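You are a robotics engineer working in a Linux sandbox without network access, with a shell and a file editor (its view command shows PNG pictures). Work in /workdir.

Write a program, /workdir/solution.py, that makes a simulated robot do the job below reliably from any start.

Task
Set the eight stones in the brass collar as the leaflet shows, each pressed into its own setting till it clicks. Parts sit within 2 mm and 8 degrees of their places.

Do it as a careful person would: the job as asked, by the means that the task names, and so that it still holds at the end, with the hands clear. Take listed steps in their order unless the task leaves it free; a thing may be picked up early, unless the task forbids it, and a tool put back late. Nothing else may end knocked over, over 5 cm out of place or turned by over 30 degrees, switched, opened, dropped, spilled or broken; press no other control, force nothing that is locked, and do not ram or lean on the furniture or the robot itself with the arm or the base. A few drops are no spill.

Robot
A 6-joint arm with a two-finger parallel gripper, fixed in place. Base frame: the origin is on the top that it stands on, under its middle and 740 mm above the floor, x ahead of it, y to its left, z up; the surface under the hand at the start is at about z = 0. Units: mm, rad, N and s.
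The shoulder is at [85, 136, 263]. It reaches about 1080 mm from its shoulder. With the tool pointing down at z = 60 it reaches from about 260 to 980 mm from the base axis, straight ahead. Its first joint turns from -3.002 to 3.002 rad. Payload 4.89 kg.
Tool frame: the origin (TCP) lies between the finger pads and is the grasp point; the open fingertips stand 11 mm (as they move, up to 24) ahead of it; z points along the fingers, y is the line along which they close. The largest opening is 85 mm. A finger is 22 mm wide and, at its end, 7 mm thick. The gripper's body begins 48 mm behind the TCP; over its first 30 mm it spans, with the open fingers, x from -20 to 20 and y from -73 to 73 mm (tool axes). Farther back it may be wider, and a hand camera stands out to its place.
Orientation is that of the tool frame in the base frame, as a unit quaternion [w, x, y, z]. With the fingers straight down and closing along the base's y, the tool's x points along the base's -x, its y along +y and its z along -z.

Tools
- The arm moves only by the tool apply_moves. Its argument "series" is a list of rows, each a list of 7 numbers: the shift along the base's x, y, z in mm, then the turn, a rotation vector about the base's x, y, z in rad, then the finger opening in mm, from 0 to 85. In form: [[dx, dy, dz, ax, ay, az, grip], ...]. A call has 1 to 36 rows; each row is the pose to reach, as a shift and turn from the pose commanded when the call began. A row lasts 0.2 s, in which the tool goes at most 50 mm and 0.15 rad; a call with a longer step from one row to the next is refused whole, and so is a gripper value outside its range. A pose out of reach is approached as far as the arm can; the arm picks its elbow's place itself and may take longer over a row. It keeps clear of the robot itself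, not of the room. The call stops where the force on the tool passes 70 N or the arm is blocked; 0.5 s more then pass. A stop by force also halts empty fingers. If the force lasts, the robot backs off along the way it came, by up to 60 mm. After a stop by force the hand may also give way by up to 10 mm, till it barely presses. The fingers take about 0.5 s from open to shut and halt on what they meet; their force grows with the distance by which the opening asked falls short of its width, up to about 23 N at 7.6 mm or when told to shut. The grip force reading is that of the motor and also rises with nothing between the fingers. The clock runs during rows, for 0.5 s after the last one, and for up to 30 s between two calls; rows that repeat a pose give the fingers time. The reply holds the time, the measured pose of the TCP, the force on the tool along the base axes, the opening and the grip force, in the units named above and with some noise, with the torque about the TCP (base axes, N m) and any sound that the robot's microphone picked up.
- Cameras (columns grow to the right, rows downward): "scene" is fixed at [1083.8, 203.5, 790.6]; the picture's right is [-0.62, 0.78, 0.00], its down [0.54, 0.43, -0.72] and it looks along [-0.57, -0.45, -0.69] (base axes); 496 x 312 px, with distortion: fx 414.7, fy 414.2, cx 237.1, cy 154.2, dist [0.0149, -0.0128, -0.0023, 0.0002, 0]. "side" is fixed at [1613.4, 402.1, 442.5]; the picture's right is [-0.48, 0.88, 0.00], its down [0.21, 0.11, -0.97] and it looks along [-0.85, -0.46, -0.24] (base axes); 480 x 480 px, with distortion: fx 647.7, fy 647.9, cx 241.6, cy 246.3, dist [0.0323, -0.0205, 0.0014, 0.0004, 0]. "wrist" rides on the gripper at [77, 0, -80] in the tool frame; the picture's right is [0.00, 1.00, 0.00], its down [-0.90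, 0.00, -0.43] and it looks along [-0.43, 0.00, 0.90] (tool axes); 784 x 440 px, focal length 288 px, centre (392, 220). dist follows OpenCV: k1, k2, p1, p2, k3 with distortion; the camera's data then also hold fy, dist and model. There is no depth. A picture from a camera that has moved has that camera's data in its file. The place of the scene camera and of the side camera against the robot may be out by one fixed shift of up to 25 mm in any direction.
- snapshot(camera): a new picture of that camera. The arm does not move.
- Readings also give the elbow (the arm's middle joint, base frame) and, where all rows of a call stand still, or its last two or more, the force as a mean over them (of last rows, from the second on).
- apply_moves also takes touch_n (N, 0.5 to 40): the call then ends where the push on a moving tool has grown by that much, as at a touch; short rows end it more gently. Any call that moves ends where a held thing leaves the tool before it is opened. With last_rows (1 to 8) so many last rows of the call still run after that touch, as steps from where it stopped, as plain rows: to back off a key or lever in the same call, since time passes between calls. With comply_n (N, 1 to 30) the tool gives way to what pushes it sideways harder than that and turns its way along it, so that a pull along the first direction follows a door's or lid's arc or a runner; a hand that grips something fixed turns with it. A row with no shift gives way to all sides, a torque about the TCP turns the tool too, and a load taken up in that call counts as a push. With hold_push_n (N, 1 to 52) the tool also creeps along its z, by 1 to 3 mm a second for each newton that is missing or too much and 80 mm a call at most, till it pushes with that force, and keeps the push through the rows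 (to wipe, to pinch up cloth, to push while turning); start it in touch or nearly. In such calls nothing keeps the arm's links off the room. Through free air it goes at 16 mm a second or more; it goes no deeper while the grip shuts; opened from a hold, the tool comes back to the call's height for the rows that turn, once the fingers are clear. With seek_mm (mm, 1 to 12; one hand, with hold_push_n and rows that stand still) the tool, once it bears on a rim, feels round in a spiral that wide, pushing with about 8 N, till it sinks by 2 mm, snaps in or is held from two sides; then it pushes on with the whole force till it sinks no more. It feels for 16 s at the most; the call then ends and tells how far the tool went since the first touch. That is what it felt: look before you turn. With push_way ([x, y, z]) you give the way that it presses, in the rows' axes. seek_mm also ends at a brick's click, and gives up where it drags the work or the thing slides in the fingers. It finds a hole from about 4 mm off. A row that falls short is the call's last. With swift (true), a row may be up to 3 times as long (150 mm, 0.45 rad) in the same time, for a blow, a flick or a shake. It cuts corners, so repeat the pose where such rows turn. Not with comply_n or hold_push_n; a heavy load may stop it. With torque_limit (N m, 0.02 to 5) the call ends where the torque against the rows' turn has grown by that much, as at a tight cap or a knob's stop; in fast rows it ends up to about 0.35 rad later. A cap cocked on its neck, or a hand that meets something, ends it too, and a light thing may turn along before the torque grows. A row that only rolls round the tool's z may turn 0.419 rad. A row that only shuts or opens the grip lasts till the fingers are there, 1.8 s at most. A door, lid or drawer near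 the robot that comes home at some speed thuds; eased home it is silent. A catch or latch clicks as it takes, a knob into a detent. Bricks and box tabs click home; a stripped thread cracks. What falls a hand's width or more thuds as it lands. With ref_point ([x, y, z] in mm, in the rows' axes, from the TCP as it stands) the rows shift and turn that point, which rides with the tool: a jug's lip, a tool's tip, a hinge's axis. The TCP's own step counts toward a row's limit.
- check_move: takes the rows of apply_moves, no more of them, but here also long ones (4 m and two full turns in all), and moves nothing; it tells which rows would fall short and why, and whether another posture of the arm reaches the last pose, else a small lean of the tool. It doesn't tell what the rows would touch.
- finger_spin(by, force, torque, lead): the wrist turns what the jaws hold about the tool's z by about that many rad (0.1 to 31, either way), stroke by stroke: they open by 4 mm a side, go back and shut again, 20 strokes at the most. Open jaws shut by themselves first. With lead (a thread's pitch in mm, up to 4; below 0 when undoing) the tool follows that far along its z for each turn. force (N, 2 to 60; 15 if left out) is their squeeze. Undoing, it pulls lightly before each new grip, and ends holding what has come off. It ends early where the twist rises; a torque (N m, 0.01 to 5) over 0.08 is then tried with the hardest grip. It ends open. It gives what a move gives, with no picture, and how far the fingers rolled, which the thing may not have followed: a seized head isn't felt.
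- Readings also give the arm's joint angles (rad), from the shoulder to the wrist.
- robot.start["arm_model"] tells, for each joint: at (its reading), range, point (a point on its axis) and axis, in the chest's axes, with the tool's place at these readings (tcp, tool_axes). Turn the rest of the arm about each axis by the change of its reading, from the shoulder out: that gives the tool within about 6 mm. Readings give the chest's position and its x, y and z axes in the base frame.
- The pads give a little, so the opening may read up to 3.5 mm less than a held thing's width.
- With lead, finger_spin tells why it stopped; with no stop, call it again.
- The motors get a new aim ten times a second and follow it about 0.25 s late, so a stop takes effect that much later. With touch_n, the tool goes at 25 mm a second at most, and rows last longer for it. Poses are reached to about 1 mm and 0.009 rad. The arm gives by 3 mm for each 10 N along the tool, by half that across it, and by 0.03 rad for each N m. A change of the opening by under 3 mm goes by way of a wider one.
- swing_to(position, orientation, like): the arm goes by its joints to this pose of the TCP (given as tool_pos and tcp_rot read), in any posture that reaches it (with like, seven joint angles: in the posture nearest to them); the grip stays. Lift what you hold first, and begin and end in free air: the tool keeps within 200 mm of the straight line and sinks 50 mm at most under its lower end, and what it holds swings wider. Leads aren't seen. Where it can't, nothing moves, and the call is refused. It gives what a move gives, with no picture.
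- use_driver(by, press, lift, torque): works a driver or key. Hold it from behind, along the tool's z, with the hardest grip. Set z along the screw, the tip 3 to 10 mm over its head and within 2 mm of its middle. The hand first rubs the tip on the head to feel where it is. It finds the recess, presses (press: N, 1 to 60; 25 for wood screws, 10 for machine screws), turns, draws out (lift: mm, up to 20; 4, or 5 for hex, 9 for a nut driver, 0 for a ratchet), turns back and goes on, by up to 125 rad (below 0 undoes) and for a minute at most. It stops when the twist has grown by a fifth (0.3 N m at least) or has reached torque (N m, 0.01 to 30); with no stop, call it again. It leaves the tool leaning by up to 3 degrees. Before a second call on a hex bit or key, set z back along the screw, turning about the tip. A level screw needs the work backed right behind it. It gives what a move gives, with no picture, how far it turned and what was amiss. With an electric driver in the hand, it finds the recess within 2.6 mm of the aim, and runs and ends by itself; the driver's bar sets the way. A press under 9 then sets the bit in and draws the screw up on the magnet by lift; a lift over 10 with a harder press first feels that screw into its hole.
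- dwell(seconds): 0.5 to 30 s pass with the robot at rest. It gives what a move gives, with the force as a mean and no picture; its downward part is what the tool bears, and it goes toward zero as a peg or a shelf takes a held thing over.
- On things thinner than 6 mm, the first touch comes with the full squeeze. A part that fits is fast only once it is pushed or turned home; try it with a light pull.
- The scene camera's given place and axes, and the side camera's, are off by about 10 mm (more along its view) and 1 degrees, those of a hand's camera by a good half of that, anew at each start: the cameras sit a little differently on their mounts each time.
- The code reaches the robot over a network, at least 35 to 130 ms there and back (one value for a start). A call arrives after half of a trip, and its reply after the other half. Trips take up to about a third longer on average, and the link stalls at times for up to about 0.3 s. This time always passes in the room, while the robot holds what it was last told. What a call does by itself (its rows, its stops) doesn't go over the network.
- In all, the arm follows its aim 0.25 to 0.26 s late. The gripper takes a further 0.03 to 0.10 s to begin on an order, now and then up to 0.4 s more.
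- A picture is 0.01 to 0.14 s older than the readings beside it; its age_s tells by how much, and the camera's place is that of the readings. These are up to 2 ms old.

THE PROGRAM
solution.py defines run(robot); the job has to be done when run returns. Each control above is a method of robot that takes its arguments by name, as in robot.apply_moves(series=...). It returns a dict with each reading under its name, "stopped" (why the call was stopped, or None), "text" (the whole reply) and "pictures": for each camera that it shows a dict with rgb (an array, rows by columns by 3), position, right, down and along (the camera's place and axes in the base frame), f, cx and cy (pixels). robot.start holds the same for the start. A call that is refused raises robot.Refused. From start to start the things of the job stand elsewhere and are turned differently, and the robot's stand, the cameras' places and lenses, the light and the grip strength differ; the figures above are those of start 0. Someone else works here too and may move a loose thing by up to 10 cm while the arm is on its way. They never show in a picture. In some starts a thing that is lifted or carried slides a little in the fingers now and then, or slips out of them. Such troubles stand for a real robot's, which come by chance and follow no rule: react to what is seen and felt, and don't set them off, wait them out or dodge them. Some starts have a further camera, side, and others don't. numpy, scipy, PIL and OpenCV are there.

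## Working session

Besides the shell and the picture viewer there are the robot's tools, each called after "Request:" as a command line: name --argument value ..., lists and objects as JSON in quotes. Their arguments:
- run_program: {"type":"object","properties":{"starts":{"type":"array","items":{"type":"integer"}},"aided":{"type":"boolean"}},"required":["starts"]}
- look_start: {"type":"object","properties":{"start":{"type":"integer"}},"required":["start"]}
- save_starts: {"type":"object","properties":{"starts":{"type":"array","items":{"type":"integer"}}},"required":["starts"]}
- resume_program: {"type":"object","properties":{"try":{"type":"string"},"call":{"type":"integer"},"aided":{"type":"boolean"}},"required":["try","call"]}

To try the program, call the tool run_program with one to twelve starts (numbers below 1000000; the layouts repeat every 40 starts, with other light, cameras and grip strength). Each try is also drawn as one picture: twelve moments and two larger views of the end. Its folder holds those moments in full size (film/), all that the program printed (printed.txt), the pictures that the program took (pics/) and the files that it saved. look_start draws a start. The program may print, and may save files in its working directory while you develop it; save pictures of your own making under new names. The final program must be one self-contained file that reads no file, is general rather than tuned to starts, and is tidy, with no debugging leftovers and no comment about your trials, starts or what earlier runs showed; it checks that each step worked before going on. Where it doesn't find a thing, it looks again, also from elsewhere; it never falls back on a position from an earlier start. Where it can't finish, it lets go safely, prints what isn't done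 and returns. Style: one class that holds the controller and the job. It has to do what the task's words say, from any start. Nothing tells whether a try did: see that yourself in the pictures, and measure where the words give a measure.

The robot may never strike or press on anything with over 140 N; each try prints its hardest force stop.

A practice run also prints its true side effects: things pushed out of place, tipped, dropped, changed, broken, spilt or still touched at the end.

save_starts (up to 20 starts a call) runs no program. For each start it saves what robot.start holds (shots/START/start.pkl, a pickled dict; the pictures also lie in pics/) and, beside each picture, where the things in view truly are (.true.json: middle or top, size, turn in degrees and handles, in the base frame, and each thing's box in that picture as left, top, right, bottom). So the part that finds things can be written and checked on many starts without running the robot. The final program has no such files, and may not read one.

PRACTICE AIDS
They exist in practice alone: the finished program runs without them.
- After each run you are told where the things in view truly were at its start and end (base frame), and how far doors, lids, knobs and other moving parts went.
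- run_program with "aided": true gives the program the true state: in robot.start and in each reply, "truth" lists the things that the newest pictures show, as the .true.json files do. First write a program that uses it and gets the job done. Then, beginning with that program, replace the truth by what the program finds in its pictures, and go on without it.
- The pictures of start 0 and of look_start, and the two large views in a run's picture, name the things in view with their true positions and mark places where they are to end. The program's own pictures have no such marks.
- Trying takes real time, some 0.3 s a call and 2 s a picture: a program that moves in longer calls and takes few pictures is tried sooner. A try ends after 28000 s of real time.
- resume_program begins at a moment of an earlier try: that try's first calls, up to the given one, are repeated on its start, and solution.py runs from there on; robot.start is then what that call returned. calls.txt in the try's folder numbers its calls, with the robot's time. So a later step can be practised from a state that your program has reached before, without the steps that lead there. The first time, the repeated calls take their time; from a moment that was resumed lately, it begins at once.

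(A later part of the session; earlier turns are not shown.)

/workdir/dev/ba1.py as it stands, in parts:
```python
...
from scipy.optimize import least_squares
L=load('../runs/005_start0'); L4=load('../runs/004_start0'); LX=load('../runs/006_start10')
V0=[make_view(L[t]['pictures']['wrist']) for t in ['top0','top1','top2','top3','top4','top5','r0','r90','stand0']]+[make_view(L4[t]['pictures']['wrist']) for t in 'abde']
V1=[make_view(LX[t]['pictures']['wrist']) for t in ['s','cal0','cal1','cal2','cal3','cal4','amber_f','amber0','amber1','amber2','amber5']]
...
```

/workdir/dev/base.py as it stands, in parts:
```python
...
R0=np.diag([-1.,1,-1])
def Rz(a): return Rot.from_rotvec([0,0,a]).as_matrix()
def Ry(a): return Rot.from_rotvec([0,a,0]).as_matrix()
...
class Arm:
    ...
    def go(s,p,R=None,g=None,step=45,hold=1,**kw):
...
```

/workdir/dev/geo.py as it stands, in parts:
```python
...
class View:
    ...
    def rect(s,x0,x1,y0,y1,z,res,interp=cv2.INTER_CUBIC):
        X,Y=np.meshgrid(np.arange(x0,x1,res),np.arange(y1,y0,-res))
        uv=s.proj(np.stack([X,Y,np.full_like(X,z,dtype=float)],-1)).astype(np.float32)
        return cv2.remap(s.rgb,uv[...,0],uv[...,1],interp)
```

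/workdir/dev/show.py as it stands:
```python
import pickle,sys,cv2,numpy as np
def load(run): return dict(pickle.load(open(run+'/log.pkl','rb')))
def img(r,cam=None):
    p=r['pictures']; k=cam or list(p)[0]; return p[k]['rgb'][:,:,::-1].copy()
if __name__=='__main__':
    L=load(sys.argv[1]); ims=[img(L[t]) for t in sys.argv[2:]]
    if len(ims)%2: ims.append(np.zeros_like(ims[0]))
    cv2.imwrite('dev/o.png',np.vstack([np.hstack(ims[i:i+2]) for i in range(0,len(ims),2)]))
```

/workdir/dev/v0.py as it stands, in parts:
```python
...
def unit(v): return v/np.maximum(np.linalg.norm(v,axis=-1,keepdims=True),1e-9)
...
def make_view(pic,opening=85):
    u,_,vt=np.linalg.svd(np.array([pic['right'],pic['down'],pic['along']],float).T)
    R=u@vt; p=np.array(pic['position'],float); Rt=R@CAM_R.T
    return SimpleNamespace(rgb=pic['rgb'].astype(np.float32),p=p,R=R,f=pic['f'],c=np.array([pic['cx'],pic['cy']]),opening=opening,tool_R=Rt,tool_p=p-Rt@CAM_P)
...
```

View /workdir/dev/o.png

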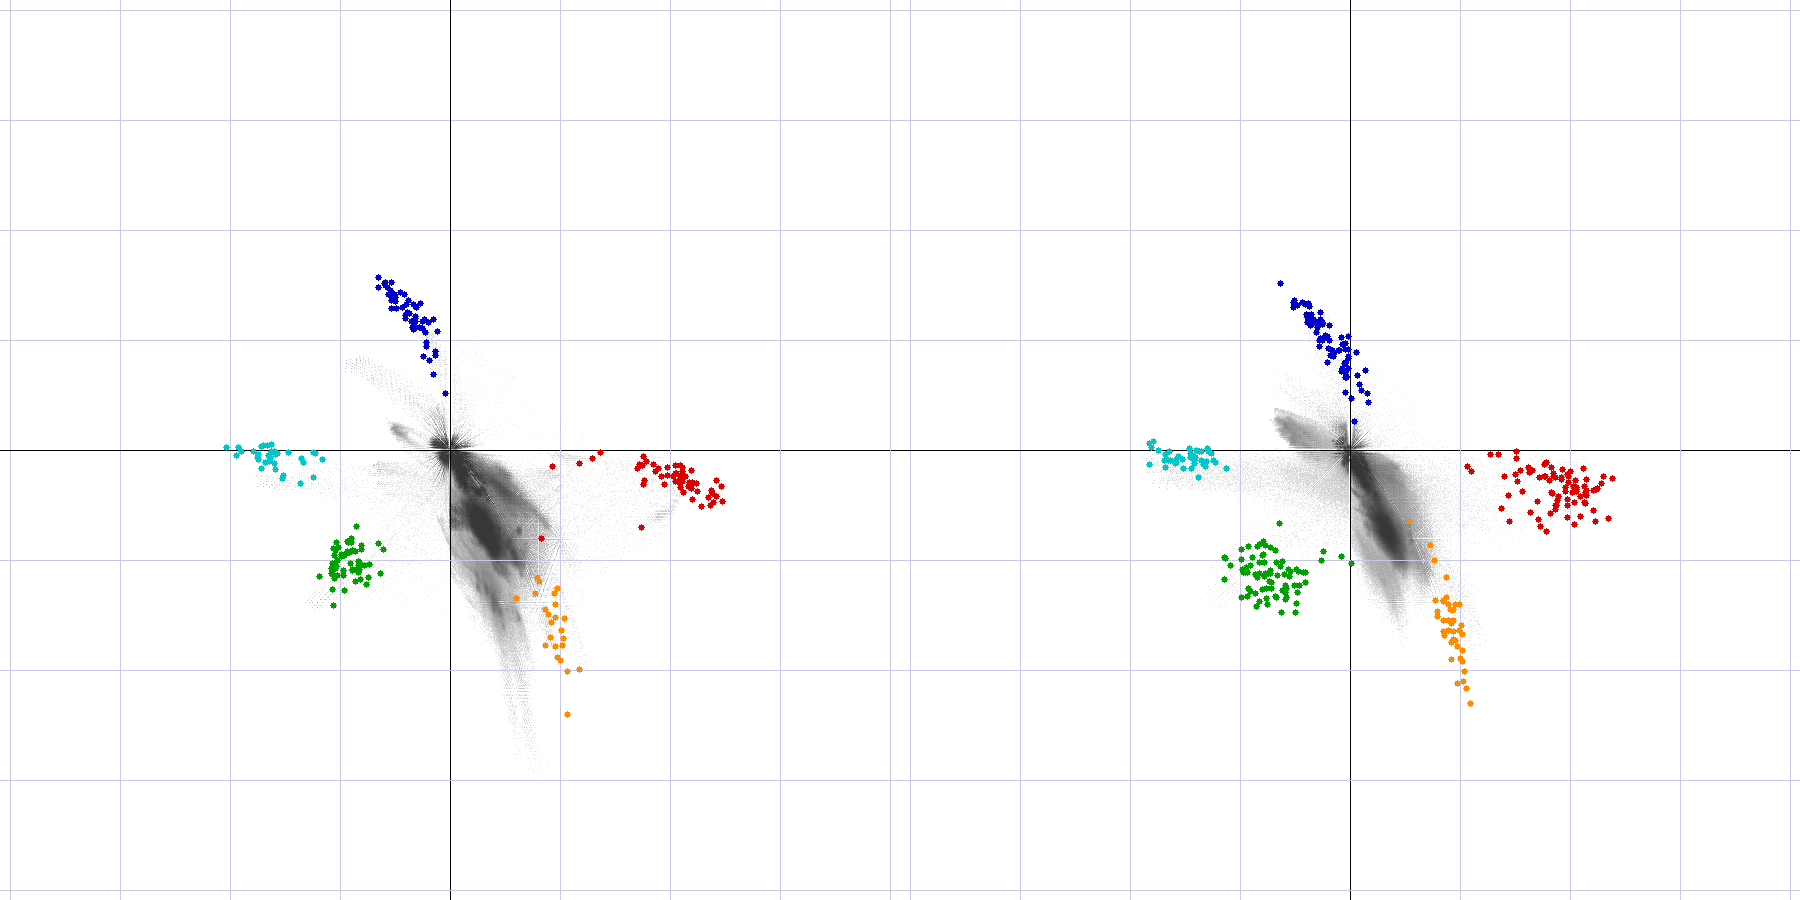

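```bash
cd /workdir/dev; python ba1.py | head -8 | cut -c1-400; python ba1.py | grep -A1 "^[0-9]* \[(" ; cat > g2.py <<'EOF'
from geo import *
L=load('../runs/005_start0'); cal=pickle.load(open('cal.pkl','rb'))[0]
v=View(L['top3']['pictures']['wrist'],cal[:7])
ims=[]
for tag in ['top0','top3']:
    v=View(L[tag]['pictures']['wrist'],cal[:7]); print(v.p)
    cx,cy=cal[7:9]
    im=v.rect(cx-150,cx+150,cy-140,cy+140,3 if tag=='top0' else 17,1/3)[:,:,::-1].copy()
    for a in range(-140,150,20):
        cv2.line(im,((a+150)*3,0),((a+150)*3,12),(255,0,0)); cv2.putText(im,str(a),((a+150)*3-12,26),0,.35,(255,0,0))
        cv2.line(im,(0,(140-a)*3),(12,(140-a)*3),(255,0,0)); cv2.putText(im,str(a),(14,(140-a)*3+4),0,.35,(255,0,0))
    ims.append(im[:840,:900])
cv2.imwrite('o.png',np.hstack(ims))
EOF
python g2.py
```

```text
[   2.222     0.6691   -2.0011    0.0027   -0.0018   -0.0026   -0.0007  450.0104 -302.0616   16.5454   -0.0001] 0.2053267301689356
  sd [0.0423 0.0441 0.132  0.0003 0.0002 0.0003 0.0007 0.0199 0.019  0.0656 0.0003]
   386 -0.0 0.2;   248 0.07 0.27;   355 -0.05 0.26;   386 0.15 0.23;   385 0.04 0.21;   326 0.22 0.28;   367 -0.0 0.26;   366 0.21 0.3;   393 0.08 0.24;   394 -0.01 0.12;   394 0.01 0.13;   385 -0.03 0.15;   336 0.07 0.17;
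[  -0.215     0.8572  -14.7881   -0.0009    0.0064    0.0004   -0.0005  457.4944 -249.1839   16.8719   -0.787 ] 0.21797537302070683
  sd [0.1201 0.0892 0.2008 0.0004 0.0006 0.0011 0.0011 0.0222 0.0194 0.0614 0.0012]
   392 -0.09 0.18;   392 0.02 0.16;   393 -0.02 0.2;   394 -0.0 0.17;   394 0.05 0.26;   394 0.04 0.22;   394 0.03 0.16;   269 0.03 0.32;   147 0.14 0.59;   339 0.21 0.34;   357 0.15 0.33;
[ 0.08  0.09 -0.05  0.01 -0.12 -0.   -0.04 -0.14 -0.08 -0.13 -0.11 -0.14  0.08  0.03 -0.01 -0.03 -0.04 -0.05  0.1   0.05 -0.1   0.02  0.2   0.16 -0.05  0.01  0.01 -0.08 -0.09 -0.15 -0.27 -0.36 -0.35
 -0.13 -0.14 -0.1  -0.09 -0.06 -0.07 -0.08 -0.06  0.03 -0.01 -0.02 -0.06 -0.07 -0.05 -0.05 -0.19 -0.21 -0.19 -0.28 -0.2  -0.02  0.02  0.12 -0.08 -0.05 -0.06 -0.06 -0.06 -0.07 -0.06 -0.09 -0.12 -0.09
76 [(0.0, 108.8), (2.2, 108.5), (3.6, 108.0), (5.0, 107.3), (7.4, 105.6), (8.5, 104.5), (12.8, 98.5), (13.6, 97.2), (15.5, 91.5), (16.2, 88.6), (16.3, 84.1), (16.1, 82.6), (14.7, 78.3), (12.1, 74.7), (9.8, 72.7), (9.2, 71.3), (9.4, 69.7), (10.2, 68.4), (12.6, 66.5), (13.6, 65.5), (17.1, 60.6), (17.8, 59.3), (20.1, 52.2), (20.5, 49.1), (21.3, 47.8), (22.8, 47.2), (24.4, 47.4), (25.6, 48.4), (26.5, 49.5), (27.7, 50.4), (29.1, 51.0), (32.1, 51.1), (44.1, 51.1), (45.5, 50.9), (46.9, 50.3), (48.0, 49.4), (49.0, 48.3), (54.2, 40.9), (54.8, 39.6), (56.2, 35.3), (56.3, 33.8), (55.8, 30.8), (55.7, 29.3), (56.6, 28.0), (58.1, 27.3), (59.6, 27.5), (61.0, 28.0), (62.6, 28.1), (64.0, 28.5), (67.0, 28.1), (68.3, 27.5), (75.6, 22.2), (80.9, 15.0), (81.7, 13.7), (82.5, 10.8), (82.4, 9.4), (82.0, 7.9), (81.5, 6.6), (80.7, 5.3), (77.2, 0.5), (76.4, -0.8), (76.2, -2.5), (77.1, -3.9), (82.7, -6.3), (85.0, -8.2), (86.1, -9.2), (87.8, -11.6), (88.5, -13.0), (89.4, -15.8), (89.6, -17.3), (89.7, -20.3), (89.4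, -21.7), (87.9, -25.9), (86.1, -28.3), (85.0, -29.4), (82.5, -31.1)]
[-42.63104098  62.73280332] 0.09509702041513858
[ 449.01724335 -295.5473246   225.81342378]
[ 501.41713609 -300.04672616  158.01373419]
```

View /workdir/dev/o.png

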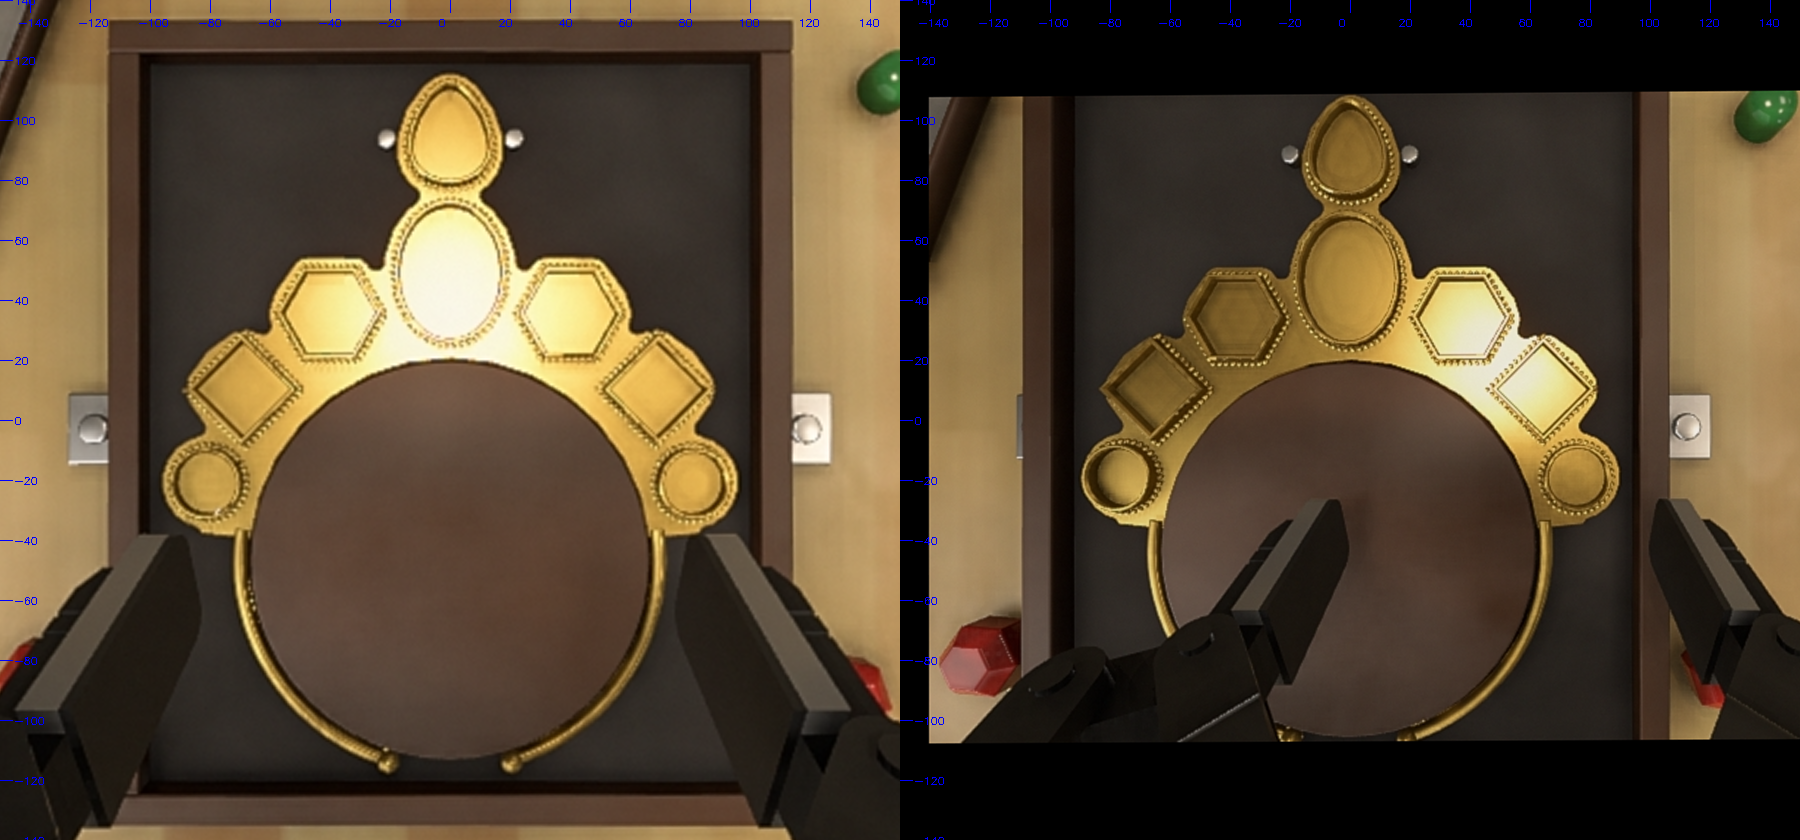

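```bash
cd /workdir; cat > dev/exp4.py <<'EOF'
np.set_printoptions(suppress=True,linewidth=200,precision=2)
def ik(p,R):
    W=p-242*R[:,2]; r=np.hypot(W[0]-60,W[1])
    if r<135: return None
    q1=np.arctan2(W[1],W[0]-60)-np.arcsin(134/r); n=np.array([-np.sin(q1),np.cos(q1),0]); u=np.array([n[1],-n[0],0])
    e=unit(np.cross(R[:,2],n)); W1=W-100*e-134*n-[60,0,263]; r1,h=W1@u,W1[2]
    c=(r1*r1+h*h-425**2-392**2)/(2*425*392)
    if abs(c)>1: return None
    q3=np.arccos(c); q2=np.arctan2(r1,h)-np.arctan2(392*np.sin(q3),425+392*np.cos(q3))
    return np.array([q1,q2,q3,q2+q3+np.arctan2(e[2],e@u),np.arccos(R[:,2]@n),np.arctan2(n@R[:,0],n@R[:,1])])
def run(robot):
    a=Arm(robot); m=np.array([2.22,.67,-2.0,.0027,-.0018,-.0026])
    def rep(tag,r=None):
        r=r or a.last
        print(tag,'t',r['t'],'pos',r['tool_pos'],'cmd',a.p,'F',r.get('mean force',r['force']),'op',r['opening'],r['grip_force'],(r['stopped'] or '')[:60],r.get('heard',''))
    a.go([450,-345,120],g=0); a.go([450,-345,50]); 
    a.go([450,-345,38],step=1,touch_n=2.5,hold=0); rep('neck'); a.go(a.p+[0,0,4])
    for i in range(8): a.go(a.p-[0,0,1]); rep('  neck')
    a.go([450,-345,60]); a.go([450+19.2+9,-302+88,60]); a.go(a.p-[0,0,8]);  a.go(a.p-[0,0,20],step=1,touch_n=2.5,hold=0); rep('pin'); a.go(a.p+[0,0,40])
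    a.go([540,-100,70]); data=[]
    rng=np.random.default_rng(0)
    for i in range(70):
        d=np.array([0,0,-1.]) if i<25 else np.array([0,0,-0.3]) if i<45 else rng.normal(0,0.6,3)
        a.go(a.p+d,hold=0); r=a.last; v=make_view(robot.snapshot(camera='wrist')['pictures']['wrist'])
        data.append((a.p.copy(),v.tool_p,v.tool_R,r['tool_pos'],r['joint angles'],ik(a.p,a.R),ik(v.tool_p,v.tool_R)))
    pickle.dump(data,open('steps.pkl','wb'))
    a.go([400,-100,100])
    for x,y,z,lean,yaw in [(320,0,28,0,0),(310,0,28,0,0),(300,0,28,0,0),(270,0,28,0,0),(270,0,60,0,0),(300,0,28,0,3.0),(300,0,28,0,1.5),(300,0,28,0,-1.5),(182,-47,25,.35,-.4),(182,-47,25,.5,-.4),(194,-51,25,.5,-.4),(194,-51,25,.6,-.4),(194,-51,25,.7,-.4),(194,-51,25,-.5,2.7),(194,-51,25,-.6,2.7),(200,-53,25,-.7,2.7),(200,-53,25,-.6,2.0),(200,-53,25,.6,.3),(200,-53,25,.6,-1.0),(180,-230,28,0,0),(170,-240,28,0,-1.5)]:
        R=Rz(yaw)@R0@Ry(lean); rv=Rot.from_matrix(R@a.R.T).as_rotvec()
        t=robot.check_move(series=[[0,0,0,*map(float,rv),30],[x-400,y+100,0,*map(float,rv),30],[x-400,y+100,z-100,*map(float,rv),30]])
        print((x,y,z,lean,yaw),R[:,2],ik(np.array([x,y,z],float),R),{k:v for k,v in t.items() if k=='text'})
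    print(t.keys())
    a.go([800,-100,150]); a.go([1100,-100,150]); print(a.last['text']); print(a.last['stopped'],list(a.last))
    r=robot.apply_moves(series=[[-40,0,0,0,0,0,30],[-80,0,0,0,0,0,30],[-100,0,0,0,0,0,30]]); print(r['tool_pos'],r['tcp_rot'])
EOF
cat dev/base.py dev/v0.py dev/exp4.py > solution.py
```

```text
(no output)
```

Request:
run_program --starts '[0]' --aided true

```text
start 0: the program ran to its end; ended at 93 s after 183 calls; force stops 0; side effects: none; picture: runs/011_start0/film.png
truly, at the start (base frame, mm): oval turquoise stone middle [658.0, -93.0, 7.0], turned -54.0 degrees; teardrop amber stone middle [182.0, -47.0, 7.0], turned 96.0 degrees; six-sided coral stone middle [316.0, -388.0, 7.0], turned -125.0 degrees; six-sided coral stone middle [580.0, -393.0, 7.0], turned 49.0 degrees; square lapis stone middle [886.0, -267.0, 7.0], turned 119.0 degrees; square lapis stone middle [254.0, -439.0, 7.0], turned -51.0 degrees; round jade stone middle [595.0, -191.0, 7.0], turned -114.0 degrees; round jade stone middle [257.0, -114.0, 11.0], turned -144.0 degrees; stone tray middle [228.0, -162.0, 5.0], turned 159.0 degrees; brass collar middle [450.0, -302.0, 17.0], turned 180.0 degrees
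truly, at the end (base frame, mm): oval turquoise stone middle [658.0, -93.0, 7.0], turned -54.0 degrees; teardrop amber stone middle [182.0, -47.0, 7.0], turned 96.0 degrees; six-sided coral stone middle [316.0, -388.0, 7.0], turned -125.0 degrees; six-sided coral stone middle [580.0, -393.0, 7.0], turned 49.0 degrees; square lapis stone middle [886.0, -267.0, 7.0], turned 119.0 degrees; square lapis stone middle [254.0, -439.0, 7.0], turned -51.0 degrees; round jade stone middle [595.0, -191.0, 7.0], turned -114.0 degrees; round jade stone middle [257.0, -114.0, 11.0], turned -144.0 degrees; stone tray middle [710.0, -290.0, 5.0], turned -180.0 degrees
s at the shoulder); short by 1.0 mm and 0.244 rad; another posture of the arm reaches the last pose)'}
(200, -53, 25, -0.6, 2.0) [-0.23  0.51 -0.83] [-1.26  0.28  2.79  2.47  1.64  3.04] {'text': 'would fall short: row 2, 3 (row 2: joint 6 at its end (1 is at the shoulder); short by 64.0 mm and 0.017 rad; another posture of the arm reaches the last pose)'}
(200, -53, 25, 0.6, 0.3) [-0.54 -0.17 -0.83] [-0.56  0.38  2.8   2.76  2.01 -0.77] {'text': "would fall short: row 3 (row 3: the arm would meet the robot's body; short by 53.0 mm and 0.0 rad; no clear posture reaches the last pose from here; it does with the tool turned by [-0.192, 0.14, 0.105] rad about the base axes)"}
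(200, -53, 25, 0.6, -1.0) [-0.31  0.48 -0.83] [-1.18  0.28  2.77  2.46  1.67 -0.15] {'text': "would fall short: row 2 (row 2: the arm would meet the robot's body; short by 4.0 mm and 0.0 rad; another posture of the arm reaches the last pose)"}
(180, -230, 28, 0, 0) [ 0.  0. -1.] [-1.63  0.36  2.85  3.21  1.57 -1.63] {'text': "would fall short: row 2, 3 (row 2: the arm would meet the robot's body; short by 80.0 mm and 0.0 rad; no clear posture reaches the last pose from here; it does with the tool turned by [-0.262, 0.0, 0.0] rad about the base axes)"}
(170, -240, 28, 0, -1.5) [ 0.  0. -1.] [-1.67  0.36  2.84  3.19  1.57 -0.17] {'text': "would fall short: row 2, 3 (row 2: the arm would meet the robot's body; short by 45.0 mm and 0.0 rad; no clear posture reaches the last pose from here; it does with the tool turned by [-0.017, 0.262, 0.0] rad about the base axes)"}
dict_keys(['stopped', 'text', 'would fall short', 'truth', 'pictures'])
t: 91.9
tool_pos: [971.5, -96.7, 151.8]
tcp_rot: [0.001, 0.0, 1.0, 0.001]
force: [0.0, 0.6, -1.3]
torque: [-0.01, -0.04, -0.01]
opening: 0.0
grip_force: 18.8
joint angles: [-0.253, 1.398, 0.0, 0.024, 1.424, 1.569, -0.253]
elbow: [466.7, -98.0, 337.6]
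out of reach, approached as far as the arm can: row 5 (row 5: joint 3 at its end (1 is at the shoulder); short by 40.0 mm and 0.0 rad)
joints allow a turn about the tool's z of: [3.316, -2.793]
chest position: [-0.1, -0.1, 263.1]
chest axes: [[1.0, 0.0001, 0.0], [-0.0001, 1.0, 0.0], [0.0, 0.0, 1.0]]
None ['stopped', 'text', 't', 'tool_pos', 'tcp_rot', 'force', 'torque', 'opening', 'grip_force', 'joint angles', 'elbow', 'out of reach, approached as far as the arm can', "joints allow a turn about the tool's z of", 'chest position', 'chest axes', 'truth', 'pictures']
[873.5, -99.7, 150.5] [0.003, 0.0, 1.0, 0.001]
```

```bash
cd /workdir; grep -v "^t:\|^tool_pos" runs/011_start0/printed.txt | head -31 | cut -c1-260; python - <<'EOF'
import pickle,numpy as np
np.set_printoptions(suppress=True,linewidth=200,precision=2)
D=pickle.load(open('runs/011_start0/steps.pkl','rb'))
q0=D[0][5]
for i,(p,tp,tR,pos,ja,qc,qm) in enumerate(D):
    if i<32 or 45<i<58: print(i,(tp-p),'cmd',((qc-q0)*1000).round(1),'meas',((qm-q0)*1000).round(1))
EOF
```

```text
neck t 6.3 pos [449.4, -345.0, 43.0] cmd [ 449.4 -345.    43. ] F [0.4, 0.1, 0.4] op 0.0 18.6 stopped in row 8: the force on the tool changed by as much a 
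  neck t 8.3 pos [450.0, -344.3, 46.4] cmd [ 449.4 -345.    46. ] F [-0.2, -0.4, -0.3] op 0.0 19.0  
  neck t 9.3 pos [450.6, -345.1, 45.2] cmd [ 449.4 -345.    45. ] F [0.5, -0.2, -0.2] op 0.0 18.4  
  neck t 10.2 pos [450.1, -345.7, 44.0] cmd [ 449.4 -345.    44. ] F [-0.9, 0.1, -0.6] op 0.0 19.0  
  neck t 11.2 pos [450.9, -345.3, 42.9] cmd [ 449.4 -345.    43. ] F [0.1, -0.1, -0.9] op 0.0 18.7  
  neck t 12.2 pos [450.9, -345.4, 42.8] cmd [ 449.4 -345.    42. ] F [0.0, -0.1, 2.6] op 0.0 18.3  
  neck t 13.2 pos [450.9, -345.4, 42.8] cmd [ 449.4 -345.    41. ] F [-0.3, 1.3, 4.5] op 0.0 18.6  
  neck t 14.2 pos [450.9, -345.3, 42.8] cmd [ 449.4 -345.    40. ] F [1.2, -0.9, 8.0] op 0.0 18.5  
  neck t 15.1 pos [450.9, -345.4, 42.8] cmd [ 449.4 -345.    39. ] F [3.2, 1.7, 9.2] op 0.0 18.3  
pin t 21.7 pos [479.1, -214.0, 41.9] cmd [ 479.1 -214.    41.9] F [0.1, -0.1, 0.2] op 0.0 18.5 stopped in row 13: the force on the tool changed by as much  
(320, 0, 28, 0, 0) [ 0.  0. -1.] [-0.54  0.36  2.85  3.21  1.57 -0.54] {'text': "would fall short: row 2, 3 (row 2: the arm would meet the robot's body; short by 8.0 mm and 0.0 rad; no clear posture reaches the last pose from here; it does with the tool turned
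(310, 0, 28, 0, 0) [ 0.  0. -1.] [-0.57  0.37  2.88  3.25  1.57 -0.57] {'text': "would fall short: row 2, 3 (row 2: the arm would meet the robot's body; short by 22.0 mm and 0.0 rad; another posture of the arm reaches the last pose)"}
(300, 0, 28, 0, 0) [ 0.  0. -1.] [-0.59  0.38  2.91  3.29  1.57 -0.59] {'text': "would fall short: row 2, 3 (row 2: the arm would meet the robot's body; short by 33.0 mm and 0.0 rad; another posture of the arm reaches the last pose)"}
(270, 0, 28, 0, 0) [ 0.  0. -1.] [-0.69  0.51  3.01  3.52  1.57 -0.69] {'text': "would fall short: row 2, 3 (row 2: the arm would meet the robot's body; short by 66.0 mm and 0.0 rad; another posture of the arm reaches the last pose)"}
(270, 0, 60, 0, 0) [ 0.  0. -1.] [-0.69 -0.02  2.98  2.97  1.57 -0.69] {'text': "would fall short: row 2, 3 (row 2: the arm would meet the robot's body; short by 66.0 mm and 0.0 rad; another posture of the arm reaches the last pose)"}
(300, 0, 28, 0, 3.0) [ 0.  0. -1.] [-0.59  0.38  2.91  3.29  1.57  2.69] {'text': 'would fall short: row 1, 2, 3 (row 1: joint 6 at its end (1 is at the shoulder); short by 1.0 mm and 0.611 rad; another posture of the arm reaches the last pose)'}
(300, 0, 28, 0, 1.5) [ 0.  0. -1.] [-0.59  0.38  2.91  3.29  1.57 -2.09] {'text': "would fall short: row 2, 3 (row 2: the arm would meet the robot's body; short by 36.0 mm and 0.0 rad; another posture of the arm reaches the last pose)"}
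(300, 0, 28, 0, -1.5) [ 0.  0. -1.] [-0.59  0.38  2.91  3.29  1.57  0.91] {'text': "would fall short: row 2, 3 (row 2: the arm would meet the robot's body; short by 36.0 mm and 0.0 rad; another posture of the arm reaches the last pose)"}
(182, -47, 25, 0.35, -0.4) [-0.32  0.13 -0.94] [-1.06  0.31  2.98  3.01  1.78 -0.63] {'text': "would fall short: row 2, 3 (row 2: the arm would meet the robot's body; short by 39.0 mm and 0.0 rad; no clear posture reaches the last pose from here; it does with 
(182, -47, 25, 0.5, -0.4) [-0.44  0.19 -0.88] [-0.96  0.28  2.86  2.71  1.83 -0.5 ] {'text': "would fall short: row 2, 3 (row 2: the arm would meet the robot's body; short by 3.0 mm and 0.0 rad; no clear posture reaches the last pose from here; it does with th
(194, -51, 25, 0.5, -0.4) [-0.44  0.19 -0.88] [-0.92  0.28  2.83  2.66  1.81 -0.47] {'text': "would fall short: row 3 (row 3: the arm would meet the robot's body; short by 61.0 mm and 0.0 rad; no clear posture reaches the last pose from here; it does with the 
(194, -51, 25, 0.6, -0.4) [-0.52  0.22 -0.83] [-0.88  0.31  2.75  2.52  1.83 -0.41] {'text': 'every row is in reach'}
(194, -51, 25, 0.7, -0.4) [-0.59  0.25 -0.76] [-0.85  0.36  2.68  2.39  1.85 -0.35] {'text': 'every row is in reach'}
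(194, -51, 25, -0.5, 2.7) [-0.43  0.2  -0.88] [-0.94  0.27  2.82  2.65  1.8   2.69] {'text': 'would fall short: row 1, 2, 3 (row 1: joint 6 at its end (1 is at the shoulder); short by 2.0 mm and 0.262 rad; no clear posture reaches the last pose from here; it d
(194, -51, 25, -0.6, 2.7) [-0.51  0.24 -0.83] [-0.9   0.31  2.75  2.51  1.82  2.75] {'text': 'would fall short: row 1, 2, 3 (row 1: joint 6 at its end (1 is at the shoulder); short by 3.0 mm and 0.244 rad; another posture of the arm reaches the last pose)'}
(200, -53, 25, -0.7, 2.7) [-0.58  0.28 -0.76] [-0.86  0.36  2.67  2.37  1.83  2.82] {'text': 'would fall short: row 1, 2, 3 (row 1: joint 6 at its end (1 is at the shoulder); short by 1.0 mm and 0.244 rad; another posture of the arm reaches the last pose)'}
(200, -53, 25, -0.6, 2.0) [-0.23  0.51 -0.83] [-1.26  0.28  2.79  2.47  1.64  3.04] {'text': 'would fall short: row 2, 3 (row 2: joint 6 at its end (1 is at the shoulder); short by 64.0 mm and 0.017 rad; another posture of the arm reaches the last pose)'}
(200, -53, 25, 0.6, 0.3) [-0.54 -0.17 -0.83] [-0.56  0.38  2.8   2.76  2.01 -0.77] {'text': "would fall short: row 3 (row 3: the arm would meet the robot's body; short by 53.0 mm and 0.0 rad; no clear posture reaches the last pose from here; it does with the t
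(200, -53, 25, 0.6, -1.0) [-0.31  0.48 -0.83] [-1.18  0.28  2.77  2.46  1.67 -0.15] {'text': "would fall short: row 2 (row 2: the arm would meet the robot's body; short by 4.0 mm and 0.0 rad; another posture of the arm reaches the last pose)"}
(180, -230, 28, 0, 0) [ 0.  0. -1.] [-1.63  0.36  2.85  3.21  1.57 -1.63] {'text': "would fall short: row 2, 3 (row 2: the arm would meet the robot's body; short by 80.0 mm and 0.0 rad; no clear posture reaches the last pose from here; it does with the tool tu
(170, -240, 28, 0, -1.5) [ 0.  0. -1.] [-1.67  0.36  2.84  3.19  1.57 -0.17] {'text': "would fall short: row 2, 3 (row 2: the arm would meet the robot's body; short by 45.0 mm and 0.0 rad; no clear posture reaches the last pose from here; it does with the tool
0 [ 1.47  0.78 -0.03] cmd [0. 0. 0. 0. 0. 0.] meas [ 2.   2.  -4.3 -3.7 -1.7  0.6]
1 [ 0.86  0.14 -0.24] cmd [0.  2.5 0.4 2.9 0.  0. ] meas [ 0.3  4.3 -2.5  0.4 -1.5 -0.7]
2 [ 0.67  0.36 -0.13] cmd [0.  5.  0.7 5.7 0.  0. ] meas [ 0.5  6.2 -1.5  3.5 -1.6 -0.8]
3 [ 0.06  0.95 -0.04] cmd [0.  7.5 1.  8.6 0.  0. ] meas [ 1.1  7.4  0.8  6.8 -1.4 -0.2]
4 [ 0.04  0.95 -0.36] cmd [ 0.  10.1  1.4 11.4  0.   0. ] meas [ 1.1 10.7  1.1 10.2 -1.4 -0.1]
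5 [-0.04  0.93 -0.14] cmd [ 0.  12.6  1.7 14.3  0.   0. ] meas [ 1.  12.6  1.8 13.1 -1.4 -0.1]
6 [-0.73  0.36 -0.43] cmd [ 0.  15.1  2.  17.1  0.   0. ] meas [-0.9 15.   3.8 17.5 -1.7 -2.1]
7 [-0.04  0.95 -0.34] cmd [ 0.  17.6  2.3 19.9  0.   0. ] meas [ 1.1 18.1  2.5 19.4 -1.3 -0.4]
8 [-0.62  1.75  0.78] cmd [ 0.  20.2  2.6 22.8  0.   0. ] meas [ 1.8 16.7  4.6 20.2 -1.7  0.7]
9 [-0.7   0.25  0.6 ] cmd [ 0.  22.7  2.9 25.6  0.   0. ] meas [-1.1 20.   4.5 23.6 -1.8 -2.3]
10 [-0.61  0.13  0.19] cmd [ 0.  25.3  3.2 28.4  0.   0. ] meas [-1.1 23.8  4.6 27.5 -1.4 -2.4]
11 [-0.53  0.36 -0.83] cmd [ 0.  27.8  3.5 31.3  0.   0. ] meas [-0.6 29.1  4.8 32.7 -1.4 -2.1]
12 [ 0.24  0.75 -1.06] cmd [ 0.  30.4  3.7 34.1  0.   0. ] meas [ 1.  33.2  2.9 34.6 -1.3 -0.3]
13 [ 0.37  0.89 -0.93] cmd [ 0.  32.9  4.  36.9  0.   0. ] meas [ 1.2 35.5  3.1 37.4 -1.7 -0.4]
14 [ 0.14  0.75 -1.05] cmd [ 0.  35.5  4.2 39.7  0.   0. ] meas [ 0.9 38.2  3.8 40.4 -1.4 -0.5]
15 [0.26 0.74 0.06] cmd [ 0.  38.1  4.5 42.6  0.   0. ] meas [ 0.9 38.   3.6 40.3 -1.4 -0.4]
16 [ 0.26  0.72 -0.04] cmd [ 0.  40.6  4.7 45.4  0.   0. ] meas [ 1.  40.9  3.8 43.4 -1.2 -0.1]
17 [ 0.14  0.77 -0.75] cmd [ 0.  43.2  5.  48.2  0.   0. ] meas [ 0.8 45.1  4.4 47.9 -1.6 -0.5]
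18 [ 0.14  0.96 -0.85] cmd [ 0.  45.8  5.2 51.   0.   0. ] meas [ 1.1 47.9  4.7 51.  -1.6 -0. ]
19 [ 0.28  0.83 -0.72] cmd [ 0.  48.4  5.4 53.8  0.   0. ] meas [ 1.  50.3  4.8 54.  -1.7  0. ]
20 [-0.51  0.17  0.29] cmd [ 0.  51.   5.6 56.6  0.   0. ] meas [-1.1 49.4  6.7 55.  -1.8 -2.4]
21 [-0.84  0.06  0.36] cmd [ 0.  53.6  5.8 59.4  0.   0. ] meas [-1.5 51.5  7.5 57.5 -1.5 -2.8]
22 [-0.53  0.06 -0.63] cmd [ 0.  56.2  6.  62.2  0.   0. ] meas [-1.3 57.   7.1 62.8 -1.7 -2.5]
23 [-0.63  0.57 -0.23] cmd [ 0.  58.8  6.2 65.   0.   0. ] meas [-0.4 58.3  7.8 64.9 -1.6 -1.8]
24 [-0.54  0.67 -0.24] cmd [ 0.  61.4  6.4 67.8  0.   0. ] meas [-0.2 61.   7.7 67.3 -1.8 -1.4]
25 [-0.53  0.68  0.17] cmd [ 0.  62.2  6.4 68.6  0.   0. ] meas [-0.2 60.7  7.7 67.1 -1.8 -1.5]
26 [-0.54  0.68  0.46] cmd [ 0.  62.9  6.5 69.4  0.   0. ] meas [-0.2 60.8  7.7 67.  -1.8 -1.5]
27 [-0.01  0.82  0.3 ] cmd [ 0.  63.7  6.5 70.3  0.   0. ] meas [ 0.8 62.6  6.7 68.5 -1.5 -0.3]
28 [ 0.16  0.33 -0.34] cmd [ 0.  64.5  6.6 71.1  0.   0. ] meas [ 0.1 65.5  5.8 69.9 -1.4 -1. ]
29 [0.06 0.53 0.06] cmd [ 0.  65.3  6.6 71.9  0.   0. ] meas [ 0.4 65.   6.2 70.  -1.4 -0.8]
30 [ 0.05  0.36 -0.65] cmd [ 0.  66.1  6.7 72.8  0.   0. ] meas [ 0.  67.7  6.1 72.4 -1.4 -1.4]
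31 [ 0.06  0.35 -0.34] cmd [ 0.  66.9  6.7 73.6  0.   0. ] meas [ 0.  67.7  6.2 72.6 -1.3 -1.3]
46 [ 0.01  0.76 -1.45] cmd [-0.6 75.8  6.6 82.4  0.  -0.6] meas [ 0.1 79.4  6.5 84.3 -1.5 -1.2]
47 [-0.78  0.19 -1.03] cmd [ 1.2 77.7  4.8 82.6  0.   1.2] meas [ 0.1 79.4  6.5 84.3 -1.4 -1.2]
48 [-0.02  0.57 -1.06] cmd [-0.2 76.8  6.7 83.5  0.  -0.2] meas [ 0.1 79.4  6.5 84.3 -1.5 -1.2]
49 [ 0.02  0.98 -0.17] cmd [-1.9 77.1 10.7 87.7  0.  -1.9] meas [-0.9 77.2 10.8 86.8 -1.8 -1.9]
50 [-0.54  0.62  0.03] cmd [-2.9 77.1 11.7 88.8  0.  -2.9] meas [-3.2 76.1 13.2 88.2 -1.8 -4.3]
51 [0.17 0.59 0.16] cmd [-1.5 77.4 11.4 88.9  0.  -1.5] meas [-1.  77.  10.5 86.  -1.4 -2.1]
52 [ 0.68  0.88 -0.33] cmd [-1.4 78.   8.8 86.9  0.  -1.4] meas [ 0.1 79.4  7.  85.2 -1.5 -1. ]
53 [1.03 1.43 0.21] cmd [-0.8 79.9  7.4 87.3  0.  -0.8] meas [ 2.2 80.2  4.7 83.6 -1.5  0.9]
54 [0.39 0.7  0.09] cmd [-1.8 78.9  8.8 87.7  0.  -1.8] meas [-1.  78.9  7.6 85.2 -1.7 -2. ]
55 [ 0.19  0.03 -0.02] cmd [-2.7 78.4 10.4 88.9  0.  -2.7] meas [-3.2 78.6  9.3 86.6 -1.6 -4.4]
56 [-0.15 -0.1  -0.25] cmd [-2.1 78.2  9.6 87.8  0.  -2.1] meas [-3.2 78.7  9.3 86.6 -1.4 -4.4]
57 [0.38 0.25 0.41] cmd [-2.6 76.5 10.6 87.1  0.  -2.6] meas [-2.5 75.8  9.2 84.1 -1.4 -3.6]
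```

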